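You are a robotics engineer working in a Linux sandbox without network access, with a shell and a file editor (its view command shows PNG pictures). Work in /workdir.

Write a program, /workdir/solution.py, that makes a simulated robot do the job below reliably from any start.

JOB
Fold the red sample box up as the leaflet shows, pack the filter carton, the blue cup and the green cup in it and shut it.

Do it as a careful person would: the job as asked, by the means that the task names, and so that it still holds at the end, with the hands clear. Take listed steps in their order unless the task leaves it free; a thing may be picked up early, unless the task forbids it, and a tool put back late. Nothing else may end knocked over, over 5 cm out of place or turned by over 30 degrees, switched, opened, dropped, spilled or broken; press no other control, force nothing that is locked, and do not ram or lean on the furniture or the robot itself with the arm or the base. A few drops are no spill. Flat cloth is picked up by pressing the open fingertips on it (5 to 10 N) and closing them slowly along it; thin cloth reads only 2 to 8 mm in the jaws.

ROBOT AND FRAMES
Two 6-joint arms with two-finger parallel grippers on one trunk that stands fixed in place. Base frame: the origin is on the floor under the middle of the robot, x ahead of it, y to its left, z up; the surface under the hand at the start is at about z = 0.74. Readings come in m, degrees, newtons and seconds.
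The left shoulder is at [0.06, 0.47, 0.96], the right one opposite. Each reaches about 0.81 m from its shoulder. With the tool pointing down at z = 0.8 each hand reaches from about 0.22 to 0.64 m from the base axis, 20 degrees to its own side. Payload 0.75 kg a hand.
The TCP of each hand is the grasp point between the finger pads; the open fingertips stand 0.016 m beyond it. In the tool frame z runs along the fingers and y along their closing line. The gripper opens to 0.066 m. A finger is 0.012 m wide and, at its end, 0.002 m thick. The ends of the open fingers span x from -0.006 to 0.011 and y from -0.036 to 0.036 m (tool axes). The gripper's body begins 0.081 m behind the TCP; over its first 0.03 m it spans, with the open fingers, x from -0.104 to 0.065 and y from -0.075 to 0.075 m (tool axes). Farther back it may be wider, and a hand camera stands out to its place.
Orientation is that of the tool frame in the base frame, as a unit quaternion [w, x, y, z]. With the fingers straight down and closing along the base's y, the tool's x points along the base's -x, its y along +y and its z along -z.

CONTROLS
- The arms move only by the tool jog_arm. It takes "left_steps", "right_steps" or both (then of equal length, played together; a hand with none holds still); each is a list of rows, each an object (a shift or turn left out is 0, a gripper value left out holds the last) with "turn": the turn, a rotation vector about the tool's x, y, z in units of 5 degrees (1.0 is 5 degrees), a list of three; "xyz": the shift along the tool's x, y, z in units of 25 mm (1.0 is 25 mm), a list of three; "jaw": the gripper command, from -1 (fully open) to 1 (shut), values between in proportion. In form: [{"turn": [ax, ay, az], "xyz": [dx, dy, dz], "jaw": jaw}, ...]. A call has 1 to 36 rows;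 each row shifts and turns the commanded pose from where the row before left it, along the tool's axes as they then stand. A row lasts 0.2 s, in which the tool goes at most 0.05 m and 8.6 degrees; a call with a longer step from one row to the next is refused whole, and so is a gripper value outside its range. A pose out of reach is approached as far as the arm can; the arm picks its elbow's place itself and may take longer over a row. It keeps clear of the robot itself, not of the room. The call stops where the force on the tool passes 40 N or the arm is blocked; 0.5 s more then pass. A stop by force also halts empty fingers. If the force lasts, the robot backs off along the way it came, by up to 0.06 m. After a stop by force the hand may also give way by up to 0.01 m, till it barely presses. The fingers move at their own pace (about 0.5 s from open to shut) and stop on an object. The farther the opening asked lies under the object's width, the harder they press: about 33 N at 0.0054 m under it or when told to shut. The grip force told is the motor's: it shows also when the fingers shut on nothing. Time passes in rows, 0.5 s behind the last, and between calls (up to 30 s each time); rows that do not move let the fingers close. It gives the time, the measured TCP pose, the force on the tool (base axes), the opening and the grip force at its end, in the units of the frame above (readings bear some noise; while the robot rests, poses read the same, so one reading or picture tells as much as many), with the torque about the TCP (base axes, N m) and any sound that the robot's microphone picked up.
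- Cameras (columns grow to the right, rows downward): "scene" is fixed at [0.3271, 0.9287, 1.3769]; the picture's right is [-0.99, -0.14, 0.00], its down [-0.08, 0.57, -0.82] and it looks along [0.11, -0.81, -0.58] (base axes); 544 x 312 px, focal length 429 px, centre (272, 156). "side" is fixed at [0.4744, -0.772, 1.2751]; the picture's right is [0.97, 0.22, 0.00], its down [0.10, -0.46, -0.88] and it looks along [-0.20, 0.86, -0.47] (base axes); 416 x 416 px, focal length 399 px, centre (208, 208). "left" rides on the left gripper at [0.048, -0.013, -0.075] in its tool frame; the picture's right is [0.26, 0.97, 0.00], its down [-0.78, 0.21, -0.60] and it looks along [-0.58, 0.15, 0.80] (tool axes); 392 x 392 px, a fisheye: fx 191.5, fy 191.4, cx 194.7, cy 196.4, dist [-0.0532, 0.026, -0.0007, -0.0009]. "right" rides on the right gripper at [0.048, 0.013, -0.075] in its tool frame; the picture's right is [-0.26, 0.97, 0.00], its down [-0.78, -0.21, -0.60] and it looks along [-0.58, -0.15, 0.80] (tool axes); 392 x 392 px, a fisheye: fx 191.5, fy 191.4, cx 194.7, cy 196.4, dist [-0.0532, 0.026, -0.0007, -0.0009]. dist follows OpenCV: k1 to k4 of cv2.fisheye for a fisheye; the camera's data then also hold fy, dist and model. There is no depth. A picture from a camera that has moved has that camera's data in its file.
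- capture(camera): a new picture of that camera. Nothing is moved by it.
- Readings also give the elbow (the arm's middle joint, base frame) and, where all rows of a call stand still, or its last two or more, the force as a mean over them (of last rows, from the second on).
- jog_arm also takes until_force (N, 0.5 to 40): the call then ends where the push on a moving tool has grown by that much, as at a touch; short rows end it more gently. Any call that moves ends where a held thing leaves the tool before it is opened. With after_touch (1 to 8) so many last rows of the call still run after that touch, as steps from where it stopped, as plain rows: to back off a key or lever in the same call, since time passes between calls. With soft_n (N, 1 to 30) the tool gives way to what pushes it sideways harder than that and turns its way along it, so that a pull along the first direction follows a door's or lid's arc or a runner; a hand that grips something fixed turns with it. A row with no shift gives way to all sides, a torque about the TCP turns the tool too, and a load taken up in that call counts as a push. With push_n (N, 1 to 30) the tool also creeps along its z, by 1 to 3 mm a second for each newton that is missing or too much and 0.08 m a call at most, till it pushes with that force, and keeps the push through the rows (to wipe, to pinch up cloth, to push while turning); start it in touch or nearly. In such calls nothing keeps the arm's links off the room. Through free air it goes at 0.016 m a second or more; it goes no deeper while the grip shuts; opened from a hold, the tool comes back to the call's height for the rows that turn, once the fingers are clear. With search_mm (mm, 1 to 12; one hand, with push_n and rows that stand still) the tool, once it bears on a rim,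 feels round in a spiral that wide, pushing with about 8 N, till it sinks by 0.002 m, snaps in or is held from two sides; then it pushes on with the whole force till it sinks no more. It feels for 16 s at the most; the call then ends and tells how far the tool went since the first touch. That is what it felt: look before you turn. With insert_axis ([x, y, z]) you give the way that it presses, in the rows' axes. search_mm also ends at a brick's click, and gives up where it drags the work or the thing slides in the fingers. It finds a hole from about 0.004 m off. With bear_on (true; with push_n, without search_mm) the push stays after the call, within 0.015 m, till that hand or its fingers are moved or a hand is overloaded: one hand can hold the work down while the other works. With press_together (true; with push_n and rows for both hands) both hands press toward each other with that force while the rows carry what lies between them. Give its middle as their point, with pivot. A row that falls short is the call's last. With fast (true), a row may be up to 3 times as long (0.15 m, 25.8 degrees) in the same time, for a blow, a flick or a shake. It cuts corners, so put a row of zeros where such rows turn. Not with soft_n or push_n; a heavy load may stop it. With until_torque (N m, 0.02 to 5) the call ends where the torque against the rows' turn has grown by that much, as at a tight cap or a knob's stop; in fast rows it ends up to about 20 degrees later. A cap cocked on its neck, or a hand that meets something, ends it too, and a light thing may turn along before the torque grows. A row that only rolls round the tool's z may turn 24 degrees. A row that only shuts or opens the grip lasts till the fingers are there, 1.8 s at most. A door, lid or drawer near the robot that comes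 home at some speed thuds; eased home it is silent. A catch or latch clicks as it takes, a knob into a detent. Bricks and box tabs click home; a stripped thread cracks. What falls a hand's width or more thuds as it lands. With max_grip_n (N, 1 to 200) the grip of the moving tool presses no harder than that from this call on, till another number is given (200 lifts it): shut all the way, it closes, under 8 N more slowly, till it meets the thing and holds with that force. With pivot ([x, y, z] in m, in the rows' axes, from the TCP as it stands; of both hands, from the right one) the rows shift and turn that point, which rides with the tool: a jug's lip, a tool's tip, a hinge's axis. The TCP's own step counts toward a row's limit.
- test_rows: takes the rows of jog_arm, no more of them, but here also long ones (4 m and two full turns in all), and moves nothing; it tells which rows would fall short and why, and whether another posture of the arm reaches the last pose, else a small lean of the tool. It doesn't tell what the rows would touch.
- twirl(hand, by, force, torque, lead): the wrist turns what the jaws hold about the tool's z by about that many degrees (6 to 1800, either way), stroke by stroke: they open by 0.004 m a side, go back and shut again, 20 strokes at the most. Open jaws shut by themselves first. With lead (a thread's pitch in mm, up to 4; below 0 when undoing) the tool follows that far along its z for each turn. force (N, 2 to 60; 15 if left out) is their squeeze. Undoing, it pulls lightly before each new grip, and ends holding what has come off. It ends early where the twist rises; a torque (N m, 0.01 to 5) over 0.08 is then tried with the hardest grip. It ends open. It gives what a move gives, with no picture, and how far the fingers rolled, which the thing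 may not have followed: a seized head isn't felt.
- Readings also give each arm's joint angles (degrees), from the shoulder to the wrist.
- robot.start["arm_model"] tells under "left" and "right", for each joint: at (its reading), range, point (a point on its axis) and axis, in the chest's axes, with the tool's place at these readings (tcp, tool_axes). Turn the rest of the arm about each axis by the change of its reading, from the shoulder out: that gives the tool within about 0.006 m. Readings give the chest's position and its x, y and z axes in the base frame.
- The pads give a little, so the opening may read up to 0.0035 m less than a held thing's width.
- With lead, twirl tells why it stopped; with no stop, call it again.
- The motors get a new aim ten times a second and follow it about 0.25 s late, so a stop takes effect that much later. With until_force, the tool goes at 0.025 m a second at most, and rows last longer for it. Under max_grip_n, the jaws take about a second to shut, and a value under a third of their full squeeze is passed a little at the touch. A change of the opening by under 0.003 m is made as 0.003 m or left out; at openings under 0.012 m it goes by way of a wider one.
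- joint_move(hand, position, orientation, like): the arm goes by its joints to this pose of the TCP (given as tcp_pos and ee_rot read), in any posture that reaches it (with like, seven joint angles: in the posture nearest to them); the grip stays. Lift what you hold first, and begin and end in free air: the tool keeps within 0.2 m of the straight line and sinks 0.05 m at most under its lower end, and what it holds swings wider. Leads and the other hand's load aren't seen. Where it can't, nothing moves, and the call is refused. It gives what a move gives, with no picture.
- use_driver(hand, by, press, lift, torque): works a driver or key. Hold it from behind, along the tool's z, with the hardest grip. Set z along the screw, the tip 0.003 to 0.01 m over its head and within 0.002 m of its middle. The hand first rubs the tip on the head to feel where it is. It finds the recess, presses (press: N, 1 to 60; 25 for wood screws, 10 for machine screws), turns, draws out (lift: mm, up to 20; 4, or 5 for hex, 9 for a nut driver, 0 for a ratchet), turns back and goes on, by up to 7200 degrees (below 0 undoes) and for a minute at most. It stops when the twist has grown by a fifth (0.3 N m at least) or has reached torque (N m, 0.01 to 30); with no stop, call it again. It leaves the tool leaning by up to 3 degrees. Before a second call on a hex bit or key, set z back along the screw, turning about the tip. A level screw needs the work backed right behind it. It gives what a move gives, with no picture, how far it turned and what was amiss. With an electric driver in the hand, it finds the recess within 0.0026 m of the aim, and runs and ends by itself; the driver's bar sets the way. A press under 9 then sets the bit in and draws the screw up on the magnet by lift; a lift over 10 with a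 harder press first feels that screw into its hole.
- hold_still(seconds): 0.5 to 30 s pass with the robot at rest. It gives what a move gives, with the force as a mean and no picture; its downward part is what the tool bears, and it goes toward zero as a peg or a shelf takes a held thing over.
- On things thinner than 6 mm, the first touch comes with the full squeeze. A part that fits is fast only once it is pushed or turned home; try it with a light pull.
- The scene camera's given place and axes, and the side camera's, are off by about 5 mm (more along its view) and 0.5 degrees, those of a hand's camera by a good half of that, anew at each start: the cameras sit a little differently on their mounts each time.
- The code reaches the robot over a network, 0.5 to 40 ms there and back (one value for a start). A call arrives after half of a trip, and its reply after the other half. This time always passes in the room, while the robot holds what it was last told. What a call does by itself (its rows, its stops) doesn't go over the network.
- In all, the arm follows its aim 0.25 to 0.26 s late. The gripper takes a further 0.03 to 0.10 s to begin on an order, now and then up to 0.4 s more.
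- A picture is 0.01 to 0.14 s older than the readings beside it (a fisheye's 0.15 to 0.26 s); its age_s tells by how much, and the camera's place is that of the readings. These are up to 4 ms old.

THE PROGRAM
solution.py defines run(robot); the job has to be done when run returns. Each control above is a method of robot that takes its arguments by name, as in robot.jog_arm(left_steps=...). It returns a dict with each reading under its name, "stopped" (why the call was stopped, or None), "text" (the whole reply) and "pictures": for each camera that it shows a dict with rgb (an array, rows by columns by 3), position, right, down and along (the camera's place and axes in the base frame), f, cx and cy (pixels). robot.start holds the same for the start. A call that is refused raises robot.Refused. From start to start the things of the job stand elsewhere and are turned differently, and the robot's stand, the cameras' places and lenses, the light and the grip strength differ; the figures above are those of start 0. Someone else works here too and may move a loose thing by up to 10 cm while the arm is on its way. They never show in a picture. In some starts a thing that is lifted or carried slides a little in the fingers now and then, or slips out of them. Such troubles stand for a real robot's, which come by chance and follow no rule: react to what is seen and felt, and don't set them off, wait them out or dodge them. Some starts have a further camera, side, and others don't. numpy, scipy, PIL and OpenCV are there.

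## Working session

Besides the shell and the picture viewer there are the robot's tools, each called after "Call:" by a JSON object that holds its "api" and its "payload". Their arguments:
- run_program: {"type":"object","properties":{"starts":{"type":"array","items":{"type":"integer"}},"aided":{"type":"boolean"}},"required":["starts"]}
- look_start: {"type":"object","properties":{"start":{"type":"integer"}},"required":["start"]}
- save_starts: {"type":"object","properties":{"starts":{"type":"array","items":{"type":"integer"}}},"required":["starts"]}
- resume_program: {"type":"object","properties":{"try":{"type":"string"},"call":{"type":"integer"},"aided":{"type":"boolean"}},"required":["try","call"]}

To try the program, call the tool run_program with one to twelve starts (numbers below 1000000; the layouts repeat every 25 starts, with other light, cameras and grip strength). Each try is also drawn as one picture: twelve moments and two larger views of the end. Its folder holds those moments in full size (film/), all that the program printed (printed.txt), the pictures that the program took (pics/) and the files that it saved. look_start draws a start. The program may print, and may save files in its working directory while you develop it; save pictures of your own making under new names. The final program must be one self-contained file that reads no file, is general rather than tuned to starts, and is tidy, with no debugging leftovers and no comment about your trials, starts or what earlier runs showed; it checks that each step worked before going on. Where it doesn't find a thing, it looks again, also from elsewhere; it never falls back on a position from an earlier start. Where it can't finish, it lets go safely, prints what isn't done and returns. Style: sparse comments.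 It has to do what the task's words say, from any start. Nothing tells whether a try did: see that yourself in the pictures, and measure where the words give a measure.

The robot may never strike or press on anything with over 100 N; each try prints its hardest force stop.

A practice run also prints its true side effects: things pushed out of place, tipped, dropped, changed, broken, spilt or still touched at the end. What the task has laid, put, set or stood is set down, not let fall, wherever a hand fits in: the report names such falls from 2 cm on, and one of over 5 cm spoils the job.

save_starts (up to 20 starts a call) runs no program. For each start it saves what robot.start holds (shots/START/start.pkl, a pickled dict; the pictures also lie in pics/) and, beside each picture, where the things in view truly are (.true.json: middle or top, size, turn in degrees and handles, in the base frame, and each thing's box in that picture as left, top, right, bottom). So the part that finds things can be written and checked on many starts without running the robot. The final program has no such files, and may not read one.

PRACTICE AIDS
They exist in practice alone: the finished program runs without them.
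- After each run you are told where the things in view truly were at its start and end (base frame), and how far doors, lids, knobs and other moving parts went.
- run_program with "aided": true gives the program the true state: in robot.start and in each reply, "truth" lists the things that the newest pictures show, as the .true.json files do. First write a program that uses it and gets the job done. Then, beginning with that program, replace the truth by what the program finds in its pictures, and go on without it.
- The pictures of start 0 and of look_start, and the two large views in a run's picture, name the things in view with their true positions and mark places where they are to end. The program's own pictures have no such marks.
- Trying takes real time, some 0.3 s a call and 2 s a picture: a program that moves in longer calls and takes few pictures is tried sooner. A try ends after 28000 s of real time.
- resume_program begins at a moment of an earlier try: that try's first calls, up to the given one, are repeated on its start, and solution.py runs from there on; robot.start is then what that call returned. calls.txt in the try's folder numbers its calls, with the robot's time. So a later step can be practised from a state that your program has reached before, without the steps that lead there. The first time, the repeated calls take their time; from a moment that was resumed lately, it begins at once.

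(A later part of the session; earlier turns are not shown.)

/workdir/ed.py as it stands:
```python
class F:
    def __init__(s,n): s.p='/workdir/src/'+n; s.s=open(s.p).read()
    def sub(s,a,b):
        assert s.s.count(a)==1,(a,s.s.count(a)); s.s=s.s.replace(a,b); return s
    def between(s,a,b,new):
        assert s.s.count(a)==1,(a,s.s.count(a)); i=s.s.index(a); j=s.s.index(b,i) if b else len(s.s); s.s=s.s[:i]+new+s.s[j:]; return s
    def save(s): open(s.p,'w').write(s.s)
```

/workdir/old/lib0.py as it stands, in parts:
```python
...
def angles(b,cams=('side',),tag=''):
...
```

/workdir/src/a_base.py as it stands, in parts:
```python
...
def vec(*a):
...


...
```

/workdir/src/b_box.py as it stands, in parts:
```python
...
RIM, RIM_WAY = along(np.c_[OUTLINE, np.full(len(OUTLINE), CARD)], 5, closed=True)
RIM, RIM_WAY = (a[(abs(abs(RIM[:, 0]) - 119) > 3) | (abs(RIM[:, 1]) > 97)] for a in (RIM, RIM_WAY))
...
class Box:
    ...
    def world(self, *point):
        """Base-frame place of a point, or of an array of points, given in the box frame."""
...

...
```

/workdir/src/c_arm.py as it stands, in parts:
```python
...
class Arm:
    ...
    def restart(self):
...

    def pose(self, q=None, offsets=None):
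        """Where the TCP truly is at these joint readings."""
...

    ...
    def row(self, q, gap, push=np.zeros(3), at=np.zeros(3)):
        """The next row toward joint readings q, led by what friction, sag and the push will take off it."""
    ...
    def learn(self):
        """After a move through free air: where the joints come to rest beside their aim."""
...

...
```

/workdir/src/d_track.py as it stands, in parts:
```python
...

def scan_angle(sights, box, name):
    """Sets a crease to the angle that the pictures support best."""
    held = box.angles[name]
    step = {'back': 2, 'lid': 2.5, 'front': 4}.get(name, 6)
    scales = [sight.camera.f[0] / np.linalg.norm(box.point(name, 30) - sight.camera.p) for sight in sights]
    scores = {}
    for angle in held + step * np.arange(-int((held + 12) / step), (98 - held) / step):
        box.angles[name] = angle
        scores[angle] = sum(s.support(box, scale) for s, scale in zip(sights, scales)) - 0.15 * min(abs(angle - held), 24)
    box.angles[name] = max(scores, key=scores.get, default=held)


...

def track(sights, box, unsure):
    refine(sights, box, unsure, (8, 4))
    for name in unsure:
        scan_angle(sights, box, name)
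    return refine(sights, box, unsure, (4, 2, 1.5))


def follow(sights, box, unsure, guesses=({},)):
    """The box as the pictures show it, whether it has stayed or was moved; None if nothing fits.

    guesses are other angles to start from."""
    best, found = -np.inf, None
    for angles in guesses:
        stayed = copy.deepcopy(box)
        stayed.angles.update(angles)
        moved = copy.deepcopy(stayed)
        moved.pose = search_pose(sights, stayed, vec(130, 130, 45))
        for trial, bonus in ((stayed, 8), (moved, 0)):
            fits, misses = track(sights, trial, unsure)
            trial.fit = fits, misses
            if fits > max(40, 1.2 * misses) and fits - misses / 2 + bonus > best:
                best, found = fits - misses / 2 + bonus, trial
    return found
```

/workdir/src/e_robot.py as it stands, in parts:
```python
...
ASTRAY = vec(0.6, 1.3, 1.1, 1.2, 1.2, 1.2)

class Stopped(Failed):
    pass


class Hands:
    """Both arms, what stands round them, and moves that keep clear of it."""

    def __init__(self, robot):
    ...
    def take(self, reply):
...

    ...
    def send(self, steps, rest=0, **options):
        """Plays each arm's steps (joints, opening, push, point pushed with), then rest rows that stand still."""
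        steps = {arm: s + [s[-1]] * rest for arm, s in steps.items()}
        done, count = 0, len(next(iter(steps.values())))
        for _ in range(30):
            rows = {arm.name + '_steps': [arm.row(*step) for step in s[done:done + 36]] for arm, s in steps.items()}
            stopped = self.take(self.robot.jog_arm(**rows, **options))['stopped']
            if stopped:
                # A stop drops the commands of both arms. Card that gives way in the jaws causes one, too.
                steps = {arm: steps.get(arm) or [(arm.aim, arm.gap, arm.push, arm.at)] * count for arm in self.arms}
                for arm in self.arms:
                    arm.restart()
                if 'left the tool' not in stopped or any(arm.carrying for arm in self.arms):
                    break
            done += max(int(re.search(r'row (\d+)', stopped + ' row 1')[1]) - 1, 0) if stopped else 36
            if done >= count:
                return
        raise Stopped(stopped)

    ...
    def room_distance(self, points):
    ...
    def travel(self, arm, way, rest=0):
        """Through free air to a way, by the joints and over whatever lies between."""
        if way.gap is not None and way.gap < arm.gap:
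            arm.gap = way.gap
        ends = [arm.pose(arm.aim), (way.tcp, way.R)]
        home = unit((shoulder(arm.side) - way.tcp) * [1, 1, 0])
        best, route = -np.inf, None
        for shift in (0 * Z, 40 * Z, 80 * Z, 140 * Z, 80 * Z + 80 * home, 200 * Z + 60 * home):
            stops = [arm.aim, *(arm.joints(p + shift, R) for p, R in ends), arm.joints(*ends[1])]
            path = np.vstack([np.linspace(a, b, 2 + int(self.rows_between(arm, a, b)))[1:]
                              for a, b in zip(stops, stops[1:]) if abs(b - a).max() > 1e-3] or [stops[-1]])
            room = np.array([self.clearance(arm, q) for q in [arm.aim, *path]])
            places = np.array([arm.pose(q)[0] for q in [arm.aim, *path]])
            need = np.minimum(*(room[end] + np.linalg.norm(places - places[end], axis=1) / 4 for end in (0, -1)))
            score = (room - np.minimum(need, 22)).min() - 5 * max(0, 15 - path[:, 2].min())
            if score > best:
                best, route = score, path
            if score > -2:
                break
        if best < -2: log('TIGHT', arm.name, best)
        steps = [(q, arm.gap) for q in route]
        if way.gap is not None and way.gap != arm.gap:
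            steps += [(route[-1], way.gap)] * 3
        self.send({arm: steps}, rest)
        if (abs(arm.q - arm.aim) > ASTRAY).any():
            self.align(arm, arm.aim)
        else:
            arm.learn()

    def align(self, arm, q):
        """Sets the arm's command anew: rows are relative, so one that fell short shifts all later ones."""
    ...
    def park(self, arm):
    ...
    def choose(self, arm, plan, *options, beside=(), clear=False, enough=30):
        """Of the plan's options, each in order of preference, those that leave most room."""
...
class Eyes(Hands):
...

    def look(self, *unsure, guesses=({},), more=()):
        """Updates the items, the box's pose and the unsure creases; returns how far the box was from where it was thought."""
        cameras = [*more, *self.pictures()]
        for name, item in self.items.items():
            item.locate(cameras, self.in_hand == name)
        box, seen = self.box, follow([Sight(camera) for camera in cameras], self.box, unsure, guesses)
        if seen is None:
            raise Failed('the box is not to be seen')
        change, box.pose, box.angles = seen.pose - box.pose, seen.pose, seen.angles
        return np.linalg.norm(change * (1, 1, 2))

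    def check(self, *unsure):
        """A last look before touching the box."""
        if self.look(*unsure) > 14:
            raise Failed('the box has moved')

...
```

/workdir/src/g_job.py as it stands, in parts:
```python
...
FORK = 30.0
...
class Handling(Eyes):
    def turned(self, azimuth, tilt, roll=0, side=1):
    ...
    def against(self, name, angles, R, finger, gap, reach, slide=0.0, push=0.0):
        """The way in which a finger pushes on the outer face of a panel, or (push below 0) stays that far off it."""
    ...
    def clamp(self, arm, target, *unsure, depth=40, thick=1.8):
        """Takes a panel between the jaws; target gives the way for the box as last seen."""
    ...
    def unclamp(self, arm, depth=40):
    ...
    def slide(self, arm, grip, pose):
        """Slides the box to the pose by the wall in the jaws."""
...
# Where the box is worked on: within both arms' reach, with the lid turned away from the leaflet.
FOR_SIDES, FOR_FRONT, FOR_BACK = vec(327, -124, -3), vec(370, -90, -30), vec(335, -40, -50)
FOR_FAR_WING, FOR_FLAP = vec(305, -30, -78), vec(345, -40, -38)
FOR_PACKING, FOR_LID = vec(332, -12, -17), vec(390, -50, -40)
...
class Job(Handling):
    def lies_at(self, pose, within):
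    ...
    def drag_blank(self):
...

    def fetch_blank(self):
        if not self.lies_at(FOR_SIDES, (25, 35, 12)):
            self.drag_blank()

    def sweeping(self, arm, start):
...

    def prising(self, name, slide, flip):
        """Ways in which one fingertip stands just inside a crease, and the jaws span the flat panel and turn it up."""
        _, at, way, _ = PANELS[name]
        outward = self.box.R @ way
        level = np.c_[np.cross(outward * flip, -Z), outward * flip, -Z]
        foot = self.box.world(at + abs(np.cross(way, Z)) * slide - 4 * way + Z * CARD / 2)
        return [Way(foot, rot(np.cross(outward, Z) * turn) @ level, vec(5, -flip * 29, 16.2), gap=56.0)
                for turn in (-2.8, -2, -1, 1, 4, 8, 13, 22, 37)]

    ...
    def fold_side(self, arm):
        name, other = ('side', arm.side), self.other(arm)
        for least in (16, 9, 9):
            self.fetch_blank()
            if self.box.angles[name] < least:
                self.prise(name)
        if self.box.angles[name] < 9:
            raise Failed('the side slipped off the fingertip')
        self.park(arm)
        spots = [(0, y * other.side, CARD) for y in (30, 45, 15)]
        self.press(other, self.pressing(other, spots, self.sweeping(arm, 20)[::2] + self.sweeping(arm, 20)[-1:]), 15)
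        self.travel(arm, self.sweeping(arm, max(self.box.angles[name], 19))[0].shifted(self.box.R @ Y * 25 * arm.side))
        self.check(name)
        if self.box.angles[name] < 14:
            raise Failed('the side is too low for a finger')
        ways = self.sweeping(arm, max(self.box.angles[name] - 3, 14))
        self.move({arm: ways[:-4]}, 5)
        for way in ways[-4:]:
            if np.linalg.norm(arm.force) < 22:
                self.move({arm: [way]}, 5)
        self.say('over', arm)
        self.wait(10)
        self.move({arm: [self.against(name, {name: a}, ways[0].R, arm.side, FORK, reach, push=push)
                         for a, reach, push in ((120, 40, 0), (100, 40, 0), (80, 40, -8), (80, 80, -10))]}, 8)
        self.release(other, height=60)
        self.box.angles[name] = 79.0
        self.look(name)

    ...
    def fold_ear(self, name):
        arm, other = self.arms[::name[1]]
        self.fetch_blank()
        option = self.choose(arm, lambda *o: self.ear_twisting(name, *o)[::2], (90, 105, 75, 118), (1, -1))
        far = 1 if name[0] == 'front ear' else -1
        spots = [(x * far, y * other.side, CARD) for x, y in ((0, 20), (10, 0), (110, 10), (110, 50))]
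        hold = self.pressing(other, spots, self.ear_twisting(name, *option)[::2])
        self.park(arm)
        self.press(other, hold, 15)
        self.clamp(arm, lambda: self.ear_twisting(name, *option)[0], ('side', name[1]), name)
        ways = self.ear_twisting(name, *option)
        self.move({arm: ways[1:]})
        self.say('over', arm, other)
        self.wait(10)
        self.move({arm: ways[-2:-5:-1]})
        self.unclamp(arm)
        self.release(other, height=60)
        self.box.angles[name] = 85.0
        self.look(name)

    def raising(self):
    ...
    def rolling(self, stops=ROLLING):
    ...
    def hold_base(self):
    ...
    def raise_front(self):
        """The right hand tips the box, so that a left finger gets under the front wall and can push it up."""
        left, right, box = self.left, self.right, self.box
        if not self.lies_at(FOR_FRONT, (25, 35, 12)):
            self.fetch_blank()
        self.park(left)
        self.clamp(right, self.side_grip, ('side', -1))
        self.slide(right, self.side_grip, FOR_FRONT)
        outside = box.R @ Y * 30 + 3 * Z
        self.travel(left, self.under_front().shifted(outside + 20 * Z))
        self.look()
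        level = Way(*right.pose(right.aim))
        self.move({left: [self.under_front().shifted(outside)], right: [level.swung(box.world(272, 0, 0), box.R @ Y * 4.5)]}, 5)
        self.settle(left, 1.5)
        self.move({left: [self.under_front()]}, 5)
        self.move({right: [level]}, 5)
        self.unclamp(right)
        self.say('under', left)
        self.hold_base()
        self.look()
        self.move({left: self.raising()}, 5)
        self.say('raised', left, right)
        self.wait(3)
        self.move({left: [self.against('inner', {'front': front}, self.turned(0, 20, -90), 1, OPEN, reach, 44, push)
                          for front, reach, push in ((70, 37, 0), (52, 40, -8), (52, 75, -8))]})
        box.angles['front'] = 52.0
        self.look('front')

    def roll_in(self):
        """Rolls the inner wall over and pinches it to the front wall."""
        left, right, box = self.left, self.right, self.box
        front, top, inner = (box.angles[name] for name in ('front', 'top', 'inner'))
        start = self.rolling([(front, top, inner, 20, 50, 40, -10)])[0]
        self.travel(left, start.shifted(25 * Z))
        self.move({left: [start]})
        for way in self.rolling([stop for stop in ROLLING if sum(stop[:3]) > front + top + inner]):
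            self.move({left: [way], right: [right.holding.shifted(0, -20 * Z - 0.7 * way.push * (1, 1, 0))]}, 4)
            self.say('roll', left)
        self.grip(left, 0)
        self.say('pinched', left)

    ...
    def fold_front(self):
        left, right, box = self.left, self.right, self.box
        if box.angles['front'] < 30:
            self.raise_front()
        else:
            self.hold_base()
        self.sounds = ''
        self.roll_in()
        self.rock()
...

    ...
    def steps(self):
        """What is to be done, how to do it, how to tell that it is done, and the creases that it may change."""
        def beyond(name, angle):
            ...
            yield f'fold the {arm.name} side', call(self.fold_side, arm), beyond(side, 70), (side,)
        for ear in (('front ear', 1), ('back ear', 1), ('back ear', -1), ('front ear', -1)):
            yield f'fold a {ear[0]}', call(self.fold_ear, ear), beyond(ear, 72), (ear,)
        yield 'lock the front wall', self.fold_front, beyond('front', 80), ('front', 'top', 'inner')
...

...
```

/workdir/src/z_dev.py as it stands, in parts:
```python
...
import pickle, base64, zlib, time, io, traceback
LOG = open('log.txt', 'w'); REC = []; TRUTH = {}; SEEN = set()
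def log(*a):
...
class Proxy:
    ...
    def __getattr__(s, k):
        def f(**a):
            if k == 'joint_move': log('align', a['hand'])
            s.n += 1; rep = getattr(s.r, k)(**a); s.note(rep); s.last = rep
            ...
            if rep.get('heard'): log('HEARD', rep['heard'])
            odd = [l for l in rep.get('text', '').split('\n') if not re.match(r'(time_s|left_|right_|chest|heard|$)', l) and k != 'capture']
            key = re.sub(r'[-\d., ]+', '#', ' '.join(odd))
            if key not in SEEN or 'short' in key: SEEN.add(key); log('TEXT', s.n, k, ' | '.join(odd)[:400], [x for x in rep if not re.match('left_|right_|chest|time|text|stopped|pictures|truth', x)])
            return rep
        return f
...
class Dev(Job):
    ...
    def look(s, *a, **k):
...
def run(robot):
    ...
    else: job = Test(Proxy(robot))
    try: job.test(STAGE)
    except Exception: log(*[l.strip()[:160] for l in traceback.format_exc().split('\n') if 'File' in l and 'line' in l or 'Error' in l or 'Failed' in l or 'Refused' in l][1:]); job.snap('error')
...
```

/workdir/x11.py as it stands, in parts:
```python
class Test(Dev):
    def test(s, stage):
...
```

```bash
cd /workdir; grep TEXT runs/076_start0/log.txt | cut -c1-260
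```

```text
TEXT 1 joint_move  []
TEXT 3 jog_arm left joints allow a turn about the tool's z of: [350.0, 0.0] ["left joints allow a turn about the tool's z of"]
TEXT 8 jog_arm right joints allow a turn about the tool's z of: [130.0, -210.0] ["right joints allow a turn about the tool's z of"]
TEXT 11 jog_arm left hand out of reach, approached as far as the arm can: row 3 (row 3: joint 6 at its end (1 is at the shoulder); short by 0.014 m and 1.0 degrees) | left joints allow a turn about the tool's z of: [350.0, 0.0] | right joints allow a turn abou
TEXT 20 jog_arm left hand out of reach, approached as far as the arm can: row 1 (row 1: the arm is stretched; short by 0.014 m and 0.0 degrees) | left joints allow a turn about the tool's z of: [160.0, -180.0] ['left hand out of reach, approached as far as the
```

```bash
cd /workdir
python3 - <<'E'
from ed import F
f=F('e_robot.py')
f.sub("""class Stopped(Failed):
    pass
""","""class Stopped(Failed):
    pass


class Short(Stopped):
    pass
""")
f.sub("""            stopped = self.take(self.robot.jog_arm(**rows, **options))['stopped']
""","""            reply = self.take(self.robot.jog_arm(**rows, **options))
            stopped = reply['stopped']
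            if 'out of reach' in reply['text']:
                for arm in steps:
                    arm.restart()
                raise Short('a hand does not reach')
""")
f.sub("""        self.send({arm: steps}, rest)
        if (abs(arm.q - arm.aim) > ASTRAY).any():
            self.align(arm, arm.aim)
        else:
            arm.learn()
""","""        with contextlib.suppress(Short):
            self.send({arm: steps}, rest)
            if (abs(arm.q - arm.aim) < ASTRAY).all():
                return arm.learn()
        self.align(arm, route[-1])
        self.send({arm: steps[-1:]}, 2)
""")
f.sub("""    def look(self, *unsure, guesses=({},), more=()):
        \"\"\"Updates the items, the box's pose and the unsure creases; returns how far the box was from where it was thought.\"\"\"
""","""    def look(self, *unsure, span=120, guesses=({},), more=()):
        \"\"\"Updates the items, the box's pose and the unsure creases; returns how far the box was from where it was thought.\"\"\"
""")
f.sub("self.box, unsure, guesses)","self.box, unsure, span, guesses)")
f.sub("if self.look(*unsure) > 14:","if self.look(*unsure, span=16) > 14:")
f.save()
f=F('d_track.py')
f.sub("def scan_angle(sights, box, name):","def scan_angle(sights, box, name, span):")
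f.sub("""    for angle in held + step * np.arange(-int((held + 12) / step), (98 - held) / step):
""","""    for angle in held + step * np.arange(-int(min(span, held + 12) / step), min(span, 98 - held) / step):
""")
f.sub("def track(sights, box, unsure):","def track(sights, box, unsure, span):").sub("scan_angle(sights, box, name)\n    return","scan_angle(sights, box, name, span)\n    return")
f.sub("def follow(sights, box, unsure, guesses=({},)):","def follow(sights, box, unsure, span, guesses):").sub("track(sights, trial, unsure)","track(sights, trial, unsure, span)")
f.sub("    guesses are other angles to start from.","    The unsure creases are sought within span of their angles, starting from each of the guesses.")
f.save()
f=F('g_job.py')
f.sub("FOR_SIDES, FOR_FRONT, FOR_BACK = vec(327, -124, -3), vec(370, -90, -30), vec(335, -40, -50)\nFOR_FAR_WING, FOR_FLAP = vec(305, -30, -78), vec(345, -40, -38)",
"FOR_SIDES, FOR_EARS, FOR_FRONT = vec(327, -124, -3), vec(327, -106, 0), vec(376, -90, -30)\nFOR_BACK, FOR_FAR_WING, FOR_FLAP = vec(335, -40, -50), vec(305, -30, -78), vec(345, -40, -38)")
f.between("    def fetch_blank(self):","    def prising(","""    def hold_side(self, pose):
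        self.park(self.left)
        self.clamp(self.right, self.side_grip, ('side', -1))
        self.slide(self.right, self.side_grip, pose)

    def fetch(self, pose, within):
        if not self.lies_at(pose, within):
            self.hold_side(pose)
            self.unclamp(self.right)

    def sweeping(self, arm, start):
        name, R = ('side', arm.side), self.turned(-90, 20, -90, arm.side)
        return [self.against(name, {name: a}, R, arm.side, 40, np.interp(a, (20, 60), (44, 40)), push=5)
                for a in (*np.linspace(start, 129, 8), 132, 135, 138, 141)]

""")
f.sub("""            self.fetch_blank()
            if self.box.angles[name] < least:""","""            if not self.lies_at(FOR_SIDES, (25, 35, 12)):
                self.drag_blank()
            if self.box.angles[name] < least:""")
f.sub("self.box.R @ Y * 25 * arm.side))","self.box.R @ Y * 18 * arm.side))").sub("if self.box.angles[name] < 14:","if self.box.angles[name] < 11:")
f.sub("ways[0].R, arm.side, FORK, reach, push=push)","ways[0].R, arm.side, ways[0].gap, reach, push=push)")
f.sub("""        self.fetch_blank()
        option = self.choose(arm, lambda *o: self.ear_twisting""","""        roomy = self.room_distance(Box(*FOR_EARS).world(RIM)).min() > 15
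        self.fetch(FOR_EARS if roomy else FOR_SIDES, (10, 12, 5) if roomy else (6, 6, 3))
        option = self.choose(arm, lambda *o: self.ear_twisting""")
f.sub("""        self.box.angles[name] = 85.0
        self.look(name)
""","""        self.box.angles[name] = 85.0
        self.look(name, ('side', name[1]))
""")
f.sub("""        if not self.lies_at(FOR_FRONT, (25, 35, 12)):
            self.fetch_blank()
        self.park(left)
        self.clamp(right, self.side_grip, ('side', -1))
        self.slide(right, self.side_grip, FOR_FRONT)
""","""        self.hold_side(FOR_FRONT)
""")
f.sub("start = self.rolling([(front, top, inner, 20, 50, 40, -10)])[0]","start = self.rolling([(front, top, inner, 8, 50, 42, -7)])[0]")
f.sub("""        if box.angles['front'] < 30:
            self.raise_front()
        else:
            self.hold_base()
""","""        if box.angles['front'] < 43:
            self.raise_front()
        else:
            self.fetch(FOR_FRONT, (8, 15, 8))
            self.hold_base()
""")
f.sub("for ear in (('front ear', 1), ('back ear', 1), ('back ear', -1), ('front ear', -1)):","for ear in (('back ear', 1), ('front ear', 1), ('back ear', -1), ('front ear', -1)):")
f.sub("beyond(ear, 72), (ear,)","beyond(ear, 72), (ear, ('side', ear[1]))")
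f.save()
f=F('z_dev.py')
f.between("            odd = [l for","            return rep","""            if 'out of reach' in rep.get('text', ''): log('SHORT', s.n, [f.name for f in traceback.extract_stack()][-5:-2], re.findall(r'(\\w+) hand out of reach.*\\((row.*)', rep['text']), len(a.get('left_steps') or a.get('right_steps') or []))
""").sub("; SEEN = set()","").sub("if k == 'joint_move': log('align', a['hand'])","if k == 'joint_move': log('align', a['hand'], [f.name for f in traceback.extract_stack()][-5:-2], *([JOB[0].__dict__[a['hand']].q - JOB[0].__dict__[a['hand']].aim] if JOB else []))").sub("TRUTH = {}","TRUTH = {}; JOB = []").sub("    try: job.test(STAGE)","    JOB.append(job)\n    try: job.test(STAGE)")
f.save()
E
./go 18
```

```text
(no output)
```

Call:
{"api": "run_program", "payload": {"starts": [15,16,10,3], "aided": true}}

```text
start 15: the program ran to its end; ended at 810 s after 516 calls; force stops 0; side effects: sample box front is still touched; sample box inner is still touched; picture: runs/077_start15/film.png
truly, at the start (base frame, m): red sample box middle [0.324, -0.195, 0.741], turned -88.0 degrees; filter carton middle [0.332, 0.134, 0.755], turned 5.0 degrees; red sample box inside top [0.325, -0.195, 0.743], turned -88.0 degrees; blue cup middle [0.357, -0.458, 0.756], turned 68.0 degrees; green cup middle [0.274, -0.422, 0.754], turned -115.0 degrees; red sample box left side middle [0.321, -0.079, 0.741], turned to 0.0 degrees (shut 90.0, open 0.0); red sample box left front ear middle [0.231, -0.081, 0.741], turned to -0.0 degrees (shut 90.0, open 0.0); red sample box left back ear middle [0.409, -0.077, 0.741], turned to 0.0 degrees (shut 90.0, open 0.0); red sample box front wall middle [0.235, -0.197, 0.741],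 turned to -0.0 degrees (shut 90.0, open 0.0); red sample box wall top middle [0.207, -0.198, 0.741], turned to -0.0 degrees (shut 90.0, open 0.0); red sample box inner wall middle [0.18, -0.199, 0.741], turned to -0.0 degrees (shut 90.0, open 0.0); red sample box back wall middle [0.413, -0.193, 0.741], turned to -0.0 degrees (shut 90.0, open 0.0); red sample box left lid wing middle [0.496, -0.085, 0.741], turned to 0.0 degrees (shut 90.0, open 0.0); red sample box right side middle [0.327, -0.311, 0.741], turned to 0.0 degrees (shut 90.0, open 0.0); red sample box right back ear middle [0.415, -0.308, 0.741], turned to 0.0 degrees (shut 90.0, open 0.0); red sample box right front ear middle [0.237, -0.313, 0.741], turned to -0.0 degrees (shut 90.0, open 0.0)
truly, at the end (base frame, m): red sample box middle [0.377, -0.095, 0.741], turned -119.0 degrees; filter carton middle [0.347, 0.299, 0.755], turned -1.0 degrees; red sample box inside top [0.378, -0.095, 0.743], turned -119.0 degrees; blue cup middle [0.357, -0.458, 0.756], turned 68.0 degrees; green cup middle [0.413, -0.513, 0.754], turned -128.0 degrees; red sample box inner wall middle [0.326, -0.067, 0.767], turned to 100.0 degrees (shut 90.0, open 0.0); red sample box front wall middle [0.321, -0.064, 0.766], turned to 90.4 degrees (shut 90.0, open 0.0); red sample box wall top middle [0.324, -0.066, 0.791], turned to 80.5 degrees (shut 90.0, open 0.0); red sample box right front ear middle [0.293, -0.121, 0.767], turned to 89.8 degrees (shut 90.0, open 0.0); red sample box left side middle [0.421, -0.014, 0.766], turned to 88.8 degrees (shut 90.0, open 0.0); red sample box right side middle [0.333, -0.175, 0.766], turned to 88.9 degrees (shut 90.0, open 0.0); red sample box left back ear middle [0.463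, -0.068, 0.767], turned to 85.8 degrees (shut 90.0, open 0.0); red sample box right back ear middle [0.401, -0.181, 0.767], turned to 86.5 degrees (shut 90.0, open 0.0); red sample box back wall middle [0.455, -0.137, 0.742], turned to 0.1 degrees (shut 90.0, open 0.0); red sample box lid middle [0.528, -0.177, 0.742], turned to -0.1 degrees (shut 90.0, open 0.0); red sample box left lid wing middle [0.581, -0.086, 0.742], turned to 0.1 degrees (shut 90.0, open 0.0)
truly, parts that move: red sample box left side turns from 90 (shut) to 0 (open) degrees: 0 at the start, -0.1 to 138.7 on the way, 88.8 at the end; red sample box left front ear turns from 90 (shut) to 0 (open) degrees: -0 at the start, -8.6 to 145.4 on the way, 89.8 at the end; red sample box left back ear turns from 90 (shut) to 0 (open) degrees: 0 at the start, -8.6 to 144.8 on the way, 85.8 at the end; red sample box front wall turns from 90 (shut) to 0 (open) degrees: -0 at the start, -0 to 91.7 on the way, 90.4 at the end; red sample box wall top turns from 90 (shut) to 0 (open) degrees: -0 at the start, -0 to 98.3 on the way, 80.5 at the end; red sample box inner wall turns from 90 (shut) to 0 (open) degrees: -0 at the start, -0 to 108.7 on the way, 100 at the end; red sample box back wall turns from 90 (shut) to 0 (open) degrees: -0 at the start, -0.5 to 1.3 on the way, 0.1 at the end; red sample box left lid wing turns from 90 (shut) to 0 (open) degrees: 0 at the start, 0 to 0.1 on the way, 0.1 at the end

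start 16: the program ran to its end; ended at 1337 s after 872 calls; force stops 0; side effects: none; picture: runs/077_start16/film.png
truly, at the start (base frame, m): red sample box middle [0.33, -0.122, 0.741], turned -81.0 degrees; filter carton middle [0.444, 0.082, 0.755], turned -11.0 degrees; red sample box inside top [0.332, -0.122, 0.743], turned -81.0 degrees; blue cup middle [0.31, -0.314, 0.756], turned 90.0 degrees; green cup middle [0.435, -0.364, 0.754], turned 155.0 degrees; red sample box left back ear middle [0.398, 0.007, 0.741], turned to 0.0 degrees (shut 90.0, open 0.0); red sample box left side middle [0.311, -0.007, 0.741], turned to 0.0 degrees (shut 90.0, open 0.0); red sample box left lid wing middle [0.486, 0.01, 0.741], turned to 0.0 degrees (shut 90.0, open 0.0); red sample box left front ear middle [0.223, -0.022, 0.741], turned to -0.0 degrees (shut 90.0, open 0.0); red sample box back wall middle [0.418, -0.107, 0.741], turned to -0.0 degrees (shut 90.0, open 0.0); red sample box lid middle [0.5, -0.094, 0.741], turned to -0.0 degrees (shut 90.0, open 0.0); red sample box front wall middle [0.243, -0.136, 0.741], turned to -0.0 degrees (shut 90.0, open 0.0); red sample box right side middle [0.349, -0.236, 0.741], turned to 0.0 degrees (shut 90.0, open 0.0); red sample box right front ear middle [0.26, -0.251, 0.741], turned to -0.0 degrees (shut 90.0, open 0.0); red sample box wall top middle [0.215, -0.141, 0.741], turned to -0.0 degrees (shut 90.0, open 0.0); red sample box inner wall middle [0.188, -0.145, 0.741], turned to -0.0 degrees (shut 90.0, open 0.0)
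truly, at the end (base frame, m): red sample box right lid wing middle [0.334, -0.124, 0.774], turned to 87.7 degrees (shut 90.0, open 0.0); red sample box right side middle [0.328, -0.125, 0.766], turned to 89.3 degrees (shut 90.0, open 0.0); red sample box right back ear middle [0.393, -0.141, 0.766], turned to 89.4 degrees (shut 90.0, open 0.0); red sample box lid middle [0.39, -0.057, 0.792], turned to 91.0 degrees (shut 90.0, open 0.0); red sample box back wall middle [0.436, -0.093, 0.766], turned to 87.3 degrees (shut 90.0, open 0.0); red sample box wall top middle [0.337, -0.015, 0.791], turned to 85.8 degrees (shut 90.0, open 0.0); red sample box lid flap middle [0.343, -0.02, 0.774], turned to 88.4 degrees (shut 90.0, open 0.0); red sample box inner wall middle [0.34, -0.018, 0.767], turned to 93.3 degrees (shut 90.0, open 0.0); red sample box front wall middle [0.334, -0.013, 0.766], turned to 89.4 degrees (shut 90.0, open 0.0); red sample box left side middle [0.442, 0.019, 0.766], turned to 89.3 degrees (shut 90.0, open 0.0)
truly, parts that move: red sample box left back ear turns from 90 (shut) to 0 (open) degrees: 0 at the start, -12.9 to 144.6 on the way, 89.4 at the end; red sample box left side turns from 90 (shut) to 0 (open) degrees: 0 at the start, -0.1 to 140.8 on the way, 89.3 at the end; red sample box left lid wing turns from 90 (shut) to 0 (open) degrees: 0 at the start, 0 to 142.8 on the way, 87.7 at the end; red sample box left front ear turns from 90 (shut) to 0 (open) degrees: -0 at the start, -12.9 to 146 on the way, 89.6 at the end; red sample box back wall turns from 90 (shut) to 0 (open) degrees: -0 at the start, -1.5 to 90.5 on the way, 87.3 at the end; red sample box lid turns from 90 (shut) to 0 (open) degrees: -0 at the start, -0.5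 to 91.2 on the way, 91 at the end; red sample box front wall turns from 90 (shut) to 0 (open) degrees: -0 at the start, -0 to 91.7 on the way, 89.4 at the end; red sample box right side turns from 90 (shut) to 0 (open) degrees: 0 at the start, 0 to 141.4 on the way, 89.3 at the end

start 10: the program ran to its end; ended at 1234 s after 649 calls; force stops 4, the hardest at 40 N; side effects: none; picture: runs/077_start10/film.png
truly, at the start (base frame, m): red sample box middle [0.333, -0.099, 0.741], turned -103.0 degrees; filter carton middle [0.437, 0.104, 0.755], turned -87.0 degrees; red sample box inside top [0.335, -0.099, 0.743], turned -103.0 degrees; blue cup middle [0.299, -0.312, 0.756], turned -31.0 degrees; green cup middle [0.478, -0.443, 0.754], turned -33.0 degrees; red sample box left front ear middle [0.272, 0.035, 0.741], turned to -0.0 degrees (shut 90.0, open 0.0); red sample box front wall middle [0.246, -0.079, 0.741], turned to -0.0 degrees (shut 90.0, open 0.0); red sample box left side middle [0.359, 0.014, 0.741], turned to 0.0 degrees (shut 90.0, open 0.0); red sample box wall top middle [0.219, -0.072, 0.741], turned to -0.0 degrees (shut 90.0, open 0.0); red sample box inner wall middle [0.193, -0.066, 0.741], turned to -0.0 degrees (shut 90.0, open 0.0); red sample box left back ear middle [0.445, -0.006, 0.741], turned to 0.0 degrees (shut 90.0, open 0.0); red sample box back wall middle [0.419, -0.119, 0.741], turned to -0.0 degrees (shut 90.0, open 0.0); red sample box right front ear middle [0.219, -0.191, 0.741], turned to -0.0 degrees (shut 90.0, open 0.0); red sample box right side middle [0.306, -0.212, 0.741], turned to 0.0 degrees (shut 90.0, open 0.0); red sample box left lid wing middle [0.527, -0.037, 0.741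], turned to 0.0 degrees (shut 90.0, open 0.0); red sample box right back ear middle [0.392, -0.232, 0.741], turned to 0.0 degrees (shut 90.0, open 0.0)
truly, at the end (base frame, m): red sample box middle [0.372, -0.103, 0.741], turned -124.0 degrees; filter carton middle [0.343, 0.293, 0.755], turned -1.0 degrees; red sample box inside top [0.374, -0.104, 0.743], turned -124.0 degrees; blue cup middle [0.409, -0.512, 0.756], turned -63.0 degrees; green cup middle [0.318, -0.493, 0.754], turned -34.0 degrees; red sample box right side middle [0.32, -0.181, 0.766], turned to 85.1 degrees (shut 90.0, open 0.0); red sample box right back ear middle [0.388, -0.193, 0.768], turned to 86.4 degrees (shut 90.0, open 0.0); red sample box right front ear middle [0.285, -0.122, 0.768], turned to 86.8 degrees (shut 90.0, open 0.0); red sample box right lid wing middle [0.46, -0.287, 0.742], turned to 0.3 degrees (shut 90.0, open 0.0); red sample box inner wall middle [0.311, -0.062, 0.802], turned to 33.7 degrees (shut 90.0, open 0.0); red sample box back wall middle [0.446, -0.152, 0.742], turned to 0.0 degrees (shut 90.0, open 0.0); red sample box wall top middle [0.295, -0.051, 0.784], turned to 54.6 degrees (shut 90.0, open 0.0); red sample box front wall middle [0.306, -0.059, 0.761], turned to 52.0 degrees (shut 90.0, open 0.0); red sample box lid middle [0.516, -0.198, 0.742], turned to -0.0 degrees (shut 90.0, open 0.0); red sample box left back ear middle [0.462, -0.082, 0.769], turned to 85.5 degrees (shut 90.0, open 0.0); red sample box left front ear middle [0.357, -0.014, 0.769], turned to 87.2 degrees (shut 90.0, open 0.0)
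truly, parts that move: red sample box left front ear turns from 90 (shut) to 0 (open) degrees: -0 at the start, -10.7 to 146.5 on the way, 87.2 at the end; red sample box front wall turns from 90 (shut) to 0 (open) degrees: -0 at the start, -0 to 92.5 on the way, 52 at the end; red sample box left side turns from 90 (shut) to 0 (open) degrees: 0 at the start, 0 to 139.7 on the way, 83.4 at the end; red sample box wall top turns from 90 (shut) to 0 (open) degrees: -0 at the start, -0.1 to 97.4 on the way, 54.6 at the end; red sample box inner wall turns from 90 (shut) to 0 (open) degrees: -0 at the start, -0 to 71.7 on the way, 33.7 at the end; red sample box left back ear turns from 90 (shut) to 0 (open) degrees: 0 at the start, -10.6 to 144.9 on the way, 85.5 at the end; red sample box back wall turns from 90 (shut) to 0 (open) degrees: -0 at the start, -0.5 to 1.7 on the way, 0 at the end; red sample box right front ear turns from 90 (shut) to 0 (open) degrees: -0 at the start, -17.1 to 146 on the way, 86.8 at the end

start 3: the program ran to its end; ended at 1278 s after 821 calls; force stops 0; side effects: none; picture: runs/077_start3/film.png
truly, at the start (base frame, m): red sample box middle [0.283, -0.197, 0.741], turned -82.0 degrees; filter carton middle [0.348, 0.09, 0.755], turned 166.0 degrees; red sample box inside top [0.285, -0.197, 0.743], turned -82.0 degrees; blue cup middle [0.477, -0.387, 0.756], turned -154.0 degrees; green cup middle [0.372, -0.392, 0.754], turned -140.0 degrees; red sample box left side middle [0.266, -0.082, 0.741], turned to 0.0 degrees (shut 90.0, open 0.0); red sample box left back ear middle [0.354, -0.069, 0.741], turned to 0.0 degrees (shut 90.0, open 0.0); red sample box left front ear middle [0.177, -0.096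, 0.741], turned to -0.0 degrees (shut 90.0, open 0.0); red sample box left lid wing middle [0.441, -0.067, 0.741], turned to 0.0 degrees (shut 90.0, open 0.0); red sample box back wall middle [0.371, -0.184, 0.741], turned to -0.0 degrees (shut 90.0, open 0.0); red sample box front wall middle [0.196, -0.21, 0.741], turned to -0.0 degrees (shut 90.0, open 0.0); red sample box wall top middle [0.168, -0.214, 0.741], turned to -0.0 degrees (shut 90.0, open 0.0); red sample box lid middle [0.454, -0.172, 0.741], turned to -0.0 degrees (shut 90.0, open 0.0); red sample box inner wall middle [0.141, -0.218, 0.741], turned to -0.0 degrees (shut 90.0, open 0.0); red sample box right side middle [0.301, -0.312, 0.741], turned to 0.0 degrees (shut 90.0, open 0.0); red sample box right back ear middle [0.388, -0.299, 0.741], turned to 0.0 degrees (shut 90.0, open 0.0)
truly, at the end (base frame, m): red sample box right lid wing middle [0.358, -0.13, 0.775], turned to 87.7 degrees (shut 90.0, open 0.0); red sample box right side middle [0.353, -0.131, 0.766], turned to 89.4 degrees (shut 90.0, open 0.0); red sample box lid middle [0.408, -0.057, 0.793], turned to 90.6 degrees (shut 90.0, open 0.0); red sample box back wall middle [0.457, -0.088, 0.766], turned to 87.2 degrees (shut 90.0, open 0.0); red sample box wall top middle [0.35, -0.021, 0.791], turned to 86.6 degrees (shut 90.0, open 0.0); red sample box lid flap middle [0.357, -0.026, 0.775], turned to 88.7 degrees (shut 90.0, open 0.0); red sample box inner wall middle [0.353, -0.023, 0.767], turned to 92.5 degrees (shut 90.0, open 0.0); red sample box front wall middle [0.347, -0.02, 0.766], turned to 89.4 degrees (shut 90.0, open 0.0); red sample box left side middle [0.45, 0.025, 0.766], turned to 89.3 degrees (shut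 90.0, open 0.0)
truly, parts that move: red sample box left side turns from 90 (shut) to 0 (open) degrees: 0 at the start, 0 to 138.6 on the way, 89.3 at the end; red sample box left back ear turns from 90 (shut) to 0 (open) degrees: 0 at the start, -8.3 to 144.2 on the way, 89.4 at the end; red sample box left front ear turns from 90 (shut) to 0 (open) degrees: -0 at the start, -8.4 to 145.9 on the way, 89.6 at the end; red sample box left lid wing turns from 90 (shut) to 0 (open) degrees: 0 at the start, 0 to 140.9 on the way, 87.7 at the end; red sample box back wall turns from 90 (shut) to 0 (open) degrees: -0 at the start, -1 to 90.5 on the way, 87.2 at the end; red sample box front wall turns from 90 (shut) to 0 (open) degrees: -0 at the start, -0 to 92.3 on the way, 89.4 at the end; red sample box wall top turns from 90 (shut) to 0 (open) degrees: -0 at the start, -0.1 to 97.6 on the way, 86.6 at the end; red sample box lid turns from 90 (shut) to 0 (open) degrees: -0 at the start, -0.3 to 91.5 on the way, 90.6 at the end
```

```bash
cd /workdir; W=230 ./L "SHORT|TROUBLE|NOT DONE|STOP|TIGHT|LOST|File|END|align .*travel|NO SIDE" 077
```

```text
== 077_start10
NO SIDE
STOP stopped in row 4 (right hand): the held thing left the tool; the commanded pose is now the measured one
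align left ['ensure', 'fold_side', 'travel'] [0.0, 0.3, -1.1, 0.7, 0.8, -0.4]
align left ['hold_side', 'park', 'travel'] [-0.2, -1.3, 0.2, 0.5, -0.1, -0.4]
STOP stopped in row 1 (right hand): the force on the tool passed its limit at 40 N (the readings are from after the stop); the commanded pose is now the me
TROUBLE stopped in row 1 (right hand): the force on the tool passed its limit at 40 N (the readings are from after the stop); the commanded pose is now the measured one
align left ['let_go', 'park', 'travel'] [1.0, -0.9, 0.2, -1.3, -0.0, 1.6]
align left ['hold_side', 'park', 'travel'] [-0.0, -1.6, 0.5, 0.1, -0.0, -0.7]
STOP stopped in row 2 (left hand): the force on the tool passed its limit at 40 N (the readings are from after the stop); the commanded pose is now the mea
TROUBLE stopped in row 2 (left hand): the force on the tool passed its limit at 40 N (the readings are from after the stop); the commanded pose is now the measured one
align left ['let_go', 'park', 'travel'] [0.5, -1.8, 0.3, -0.9, -0.1, 0.9]
align right ['let_go', 'park', 'travel'] [-0.1, -1.7, 0.0, 0.5, 0.2, -0.5]
STOP stopped in row 3 (left hand): the force on the tool passed its limit at 40 N (the readings are from after the stop); the commanded pose is now the mea
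TROUBLE stopped in row 3 (left hand): the force on the tool passed its limit at 40 N (the readings are from after the stop); the commanded pose is now the measured one
align left ['let_go', 'park', 'travel'] [0.4, -2.3, 0.8, -1.2, -0.7, 1.1]
align right ['let_go', 'park', 'travel'] [-0.5, -1.5, 0.1, 0.7, -0.1, -1.3]
STOP stopped in row 3 (left hand): the force on the tool passed its limit at 40 N (the readings are from after the stop); the commanded pose is now the mea
TROUBLE stopped in row 3 (left hand): the force on the tool passed its limit at 40 N (the readings are from after the stop); the commanded pose is now the measured one
align left ['let_go', 'park', 'travel'] [0.3, -1.3, 0.9, -1.4, -0.9, 1.0]
align right ['let_go', 'park', 'travel'] [-0.1, -1.6, 0.1, 0.7, -0.0, -0.4]
NOT DONE
File "solution.py", line 1860, in test File "solution.py", line 1827, in work File "solution.py", line 1757, in ensure raise Failed('it did not work in four attempts') <run_path>.Failed: it did not work in four attempts
END 649 1234.0 real 679
== 077_start15
STOP stopped in row 3 (right hand): the held thing left the tool; the commanded pose is now the measured one
align left ['fold_ear', 'park', 'travel'] [0.1, -1.3, 0.3, -0.5, -0.5, 0.0]
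align left ['fold_ear', 'park', 'travel'] [-0.0, -1.5, 0.4, 0.4, -0.0, -0.4]
align right ['fold_ear', 'park', 'travel'] [-0.5, -0.8, 0.5, 0.6, 0.2, -1.2]
align left ['hold_side', 'park', 'travel'] [-0.3, -1.3, 0.5, 0.1, -0.2, -0.3]
SHORT 510 ['press_in', 'press', 'travel'] [('right', 'row 2: the arm would meet the other arm; short by 0.004 m and 0.0 degrees)')] 2
align right ['press_in', 'press', 'travel'] [0.0, 0.0, 0.0, 0.0, 0.0, 0.0]
File "solution.py", line 1860, in test File "solution.py", line 1827, in work File "solution.py", line 1751, in ensure File "solution.py", line 1456, in fold_front File "solution.py", line 1433, in press_in File "solution.py", lin
END 516 809.7 real 418
== 077_start16
align left ['survey', 'views', 'travel'] [0.2, -0.1, 0.2, -1.3, -0.0, 1.3]
STOP stopped in row 3 (right hand): the held thing left the tool; the commanded pose is now the measured one
STOP stopped in row 1 (right hand): the held thing left the tool; the commanded pose is now the measured one
align right ['fold_side', 'press', 'travel'] [-0.0, -1.0, -0.5, 0.6, 0.5, -1.4]
align right ['fold_front', 'park', 'travel'] [0.1, -1.3, 0.7, 0.5, -0.3, -0.2]
align right ['fold_flap', 'park', 'travel'] [0.1, -1.5, 0.3, -0.1, 0.1, 0.3]
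align right ['pack', 'park', 'travel'] [-0.0, -1.4, 0.4, 0.5, -0.0, -0.4]
align left ['pack', 'park', 'travel'] [0.1, -1.4, 0.5, -0.3, -0.6, 0.2]
align left ['hold_front', 'clamp', 'travel'] [-0.1, 0.1, 1.5, -0.2, -0.9, 0.0]
END 872 1337.3 real 757
== 077_start3
align left ['views', 'park', 'travel'] [0.2, -1.3, 0.3, -0.2, -0.1, 0.4]
align right ['survey', 'views', 'travel'] [-0.0, 0.3, 0.3, 1.2, -0.1, -1.3]
align left ['fold_side', 'park', 'travel'] [-0.3, -1.4, 0.4, 0.4, 0.1, -0.5]
align left ['prise', 'park', 'travel'] [0.6, -0.6, -0.0, -0.4, 0.2, 0.6]
align left ['hold_side', 'park', 'travel'] [-0.1, -1.4, 0.0, 0.4, 0.3, -0.5]
align left ['hold_side', 'park', 'travel'] [0.7, -1.1, 0.0, -0.2, -0.0, 1.0]
align right ['press_in', 'press', 'travel'] [0.4, 0.2, -0.2, -1.5, -0.0, 1.8]
align right ['fold_wing', 'clamp', 'travel'] [-0.0, -0.2, 1.2, -0.4, -0.5, -0.5]
align left ['pack', 'park', 'travel'] [-0.6, -1.7, 0.1, 0.8, -0.1, -1.0]
align left ['shut', 'park', 'travel'] [0.4, -1.7, 0.6, -0.3, 0.1, 0.6]
END 821 1277.5 real 715
```

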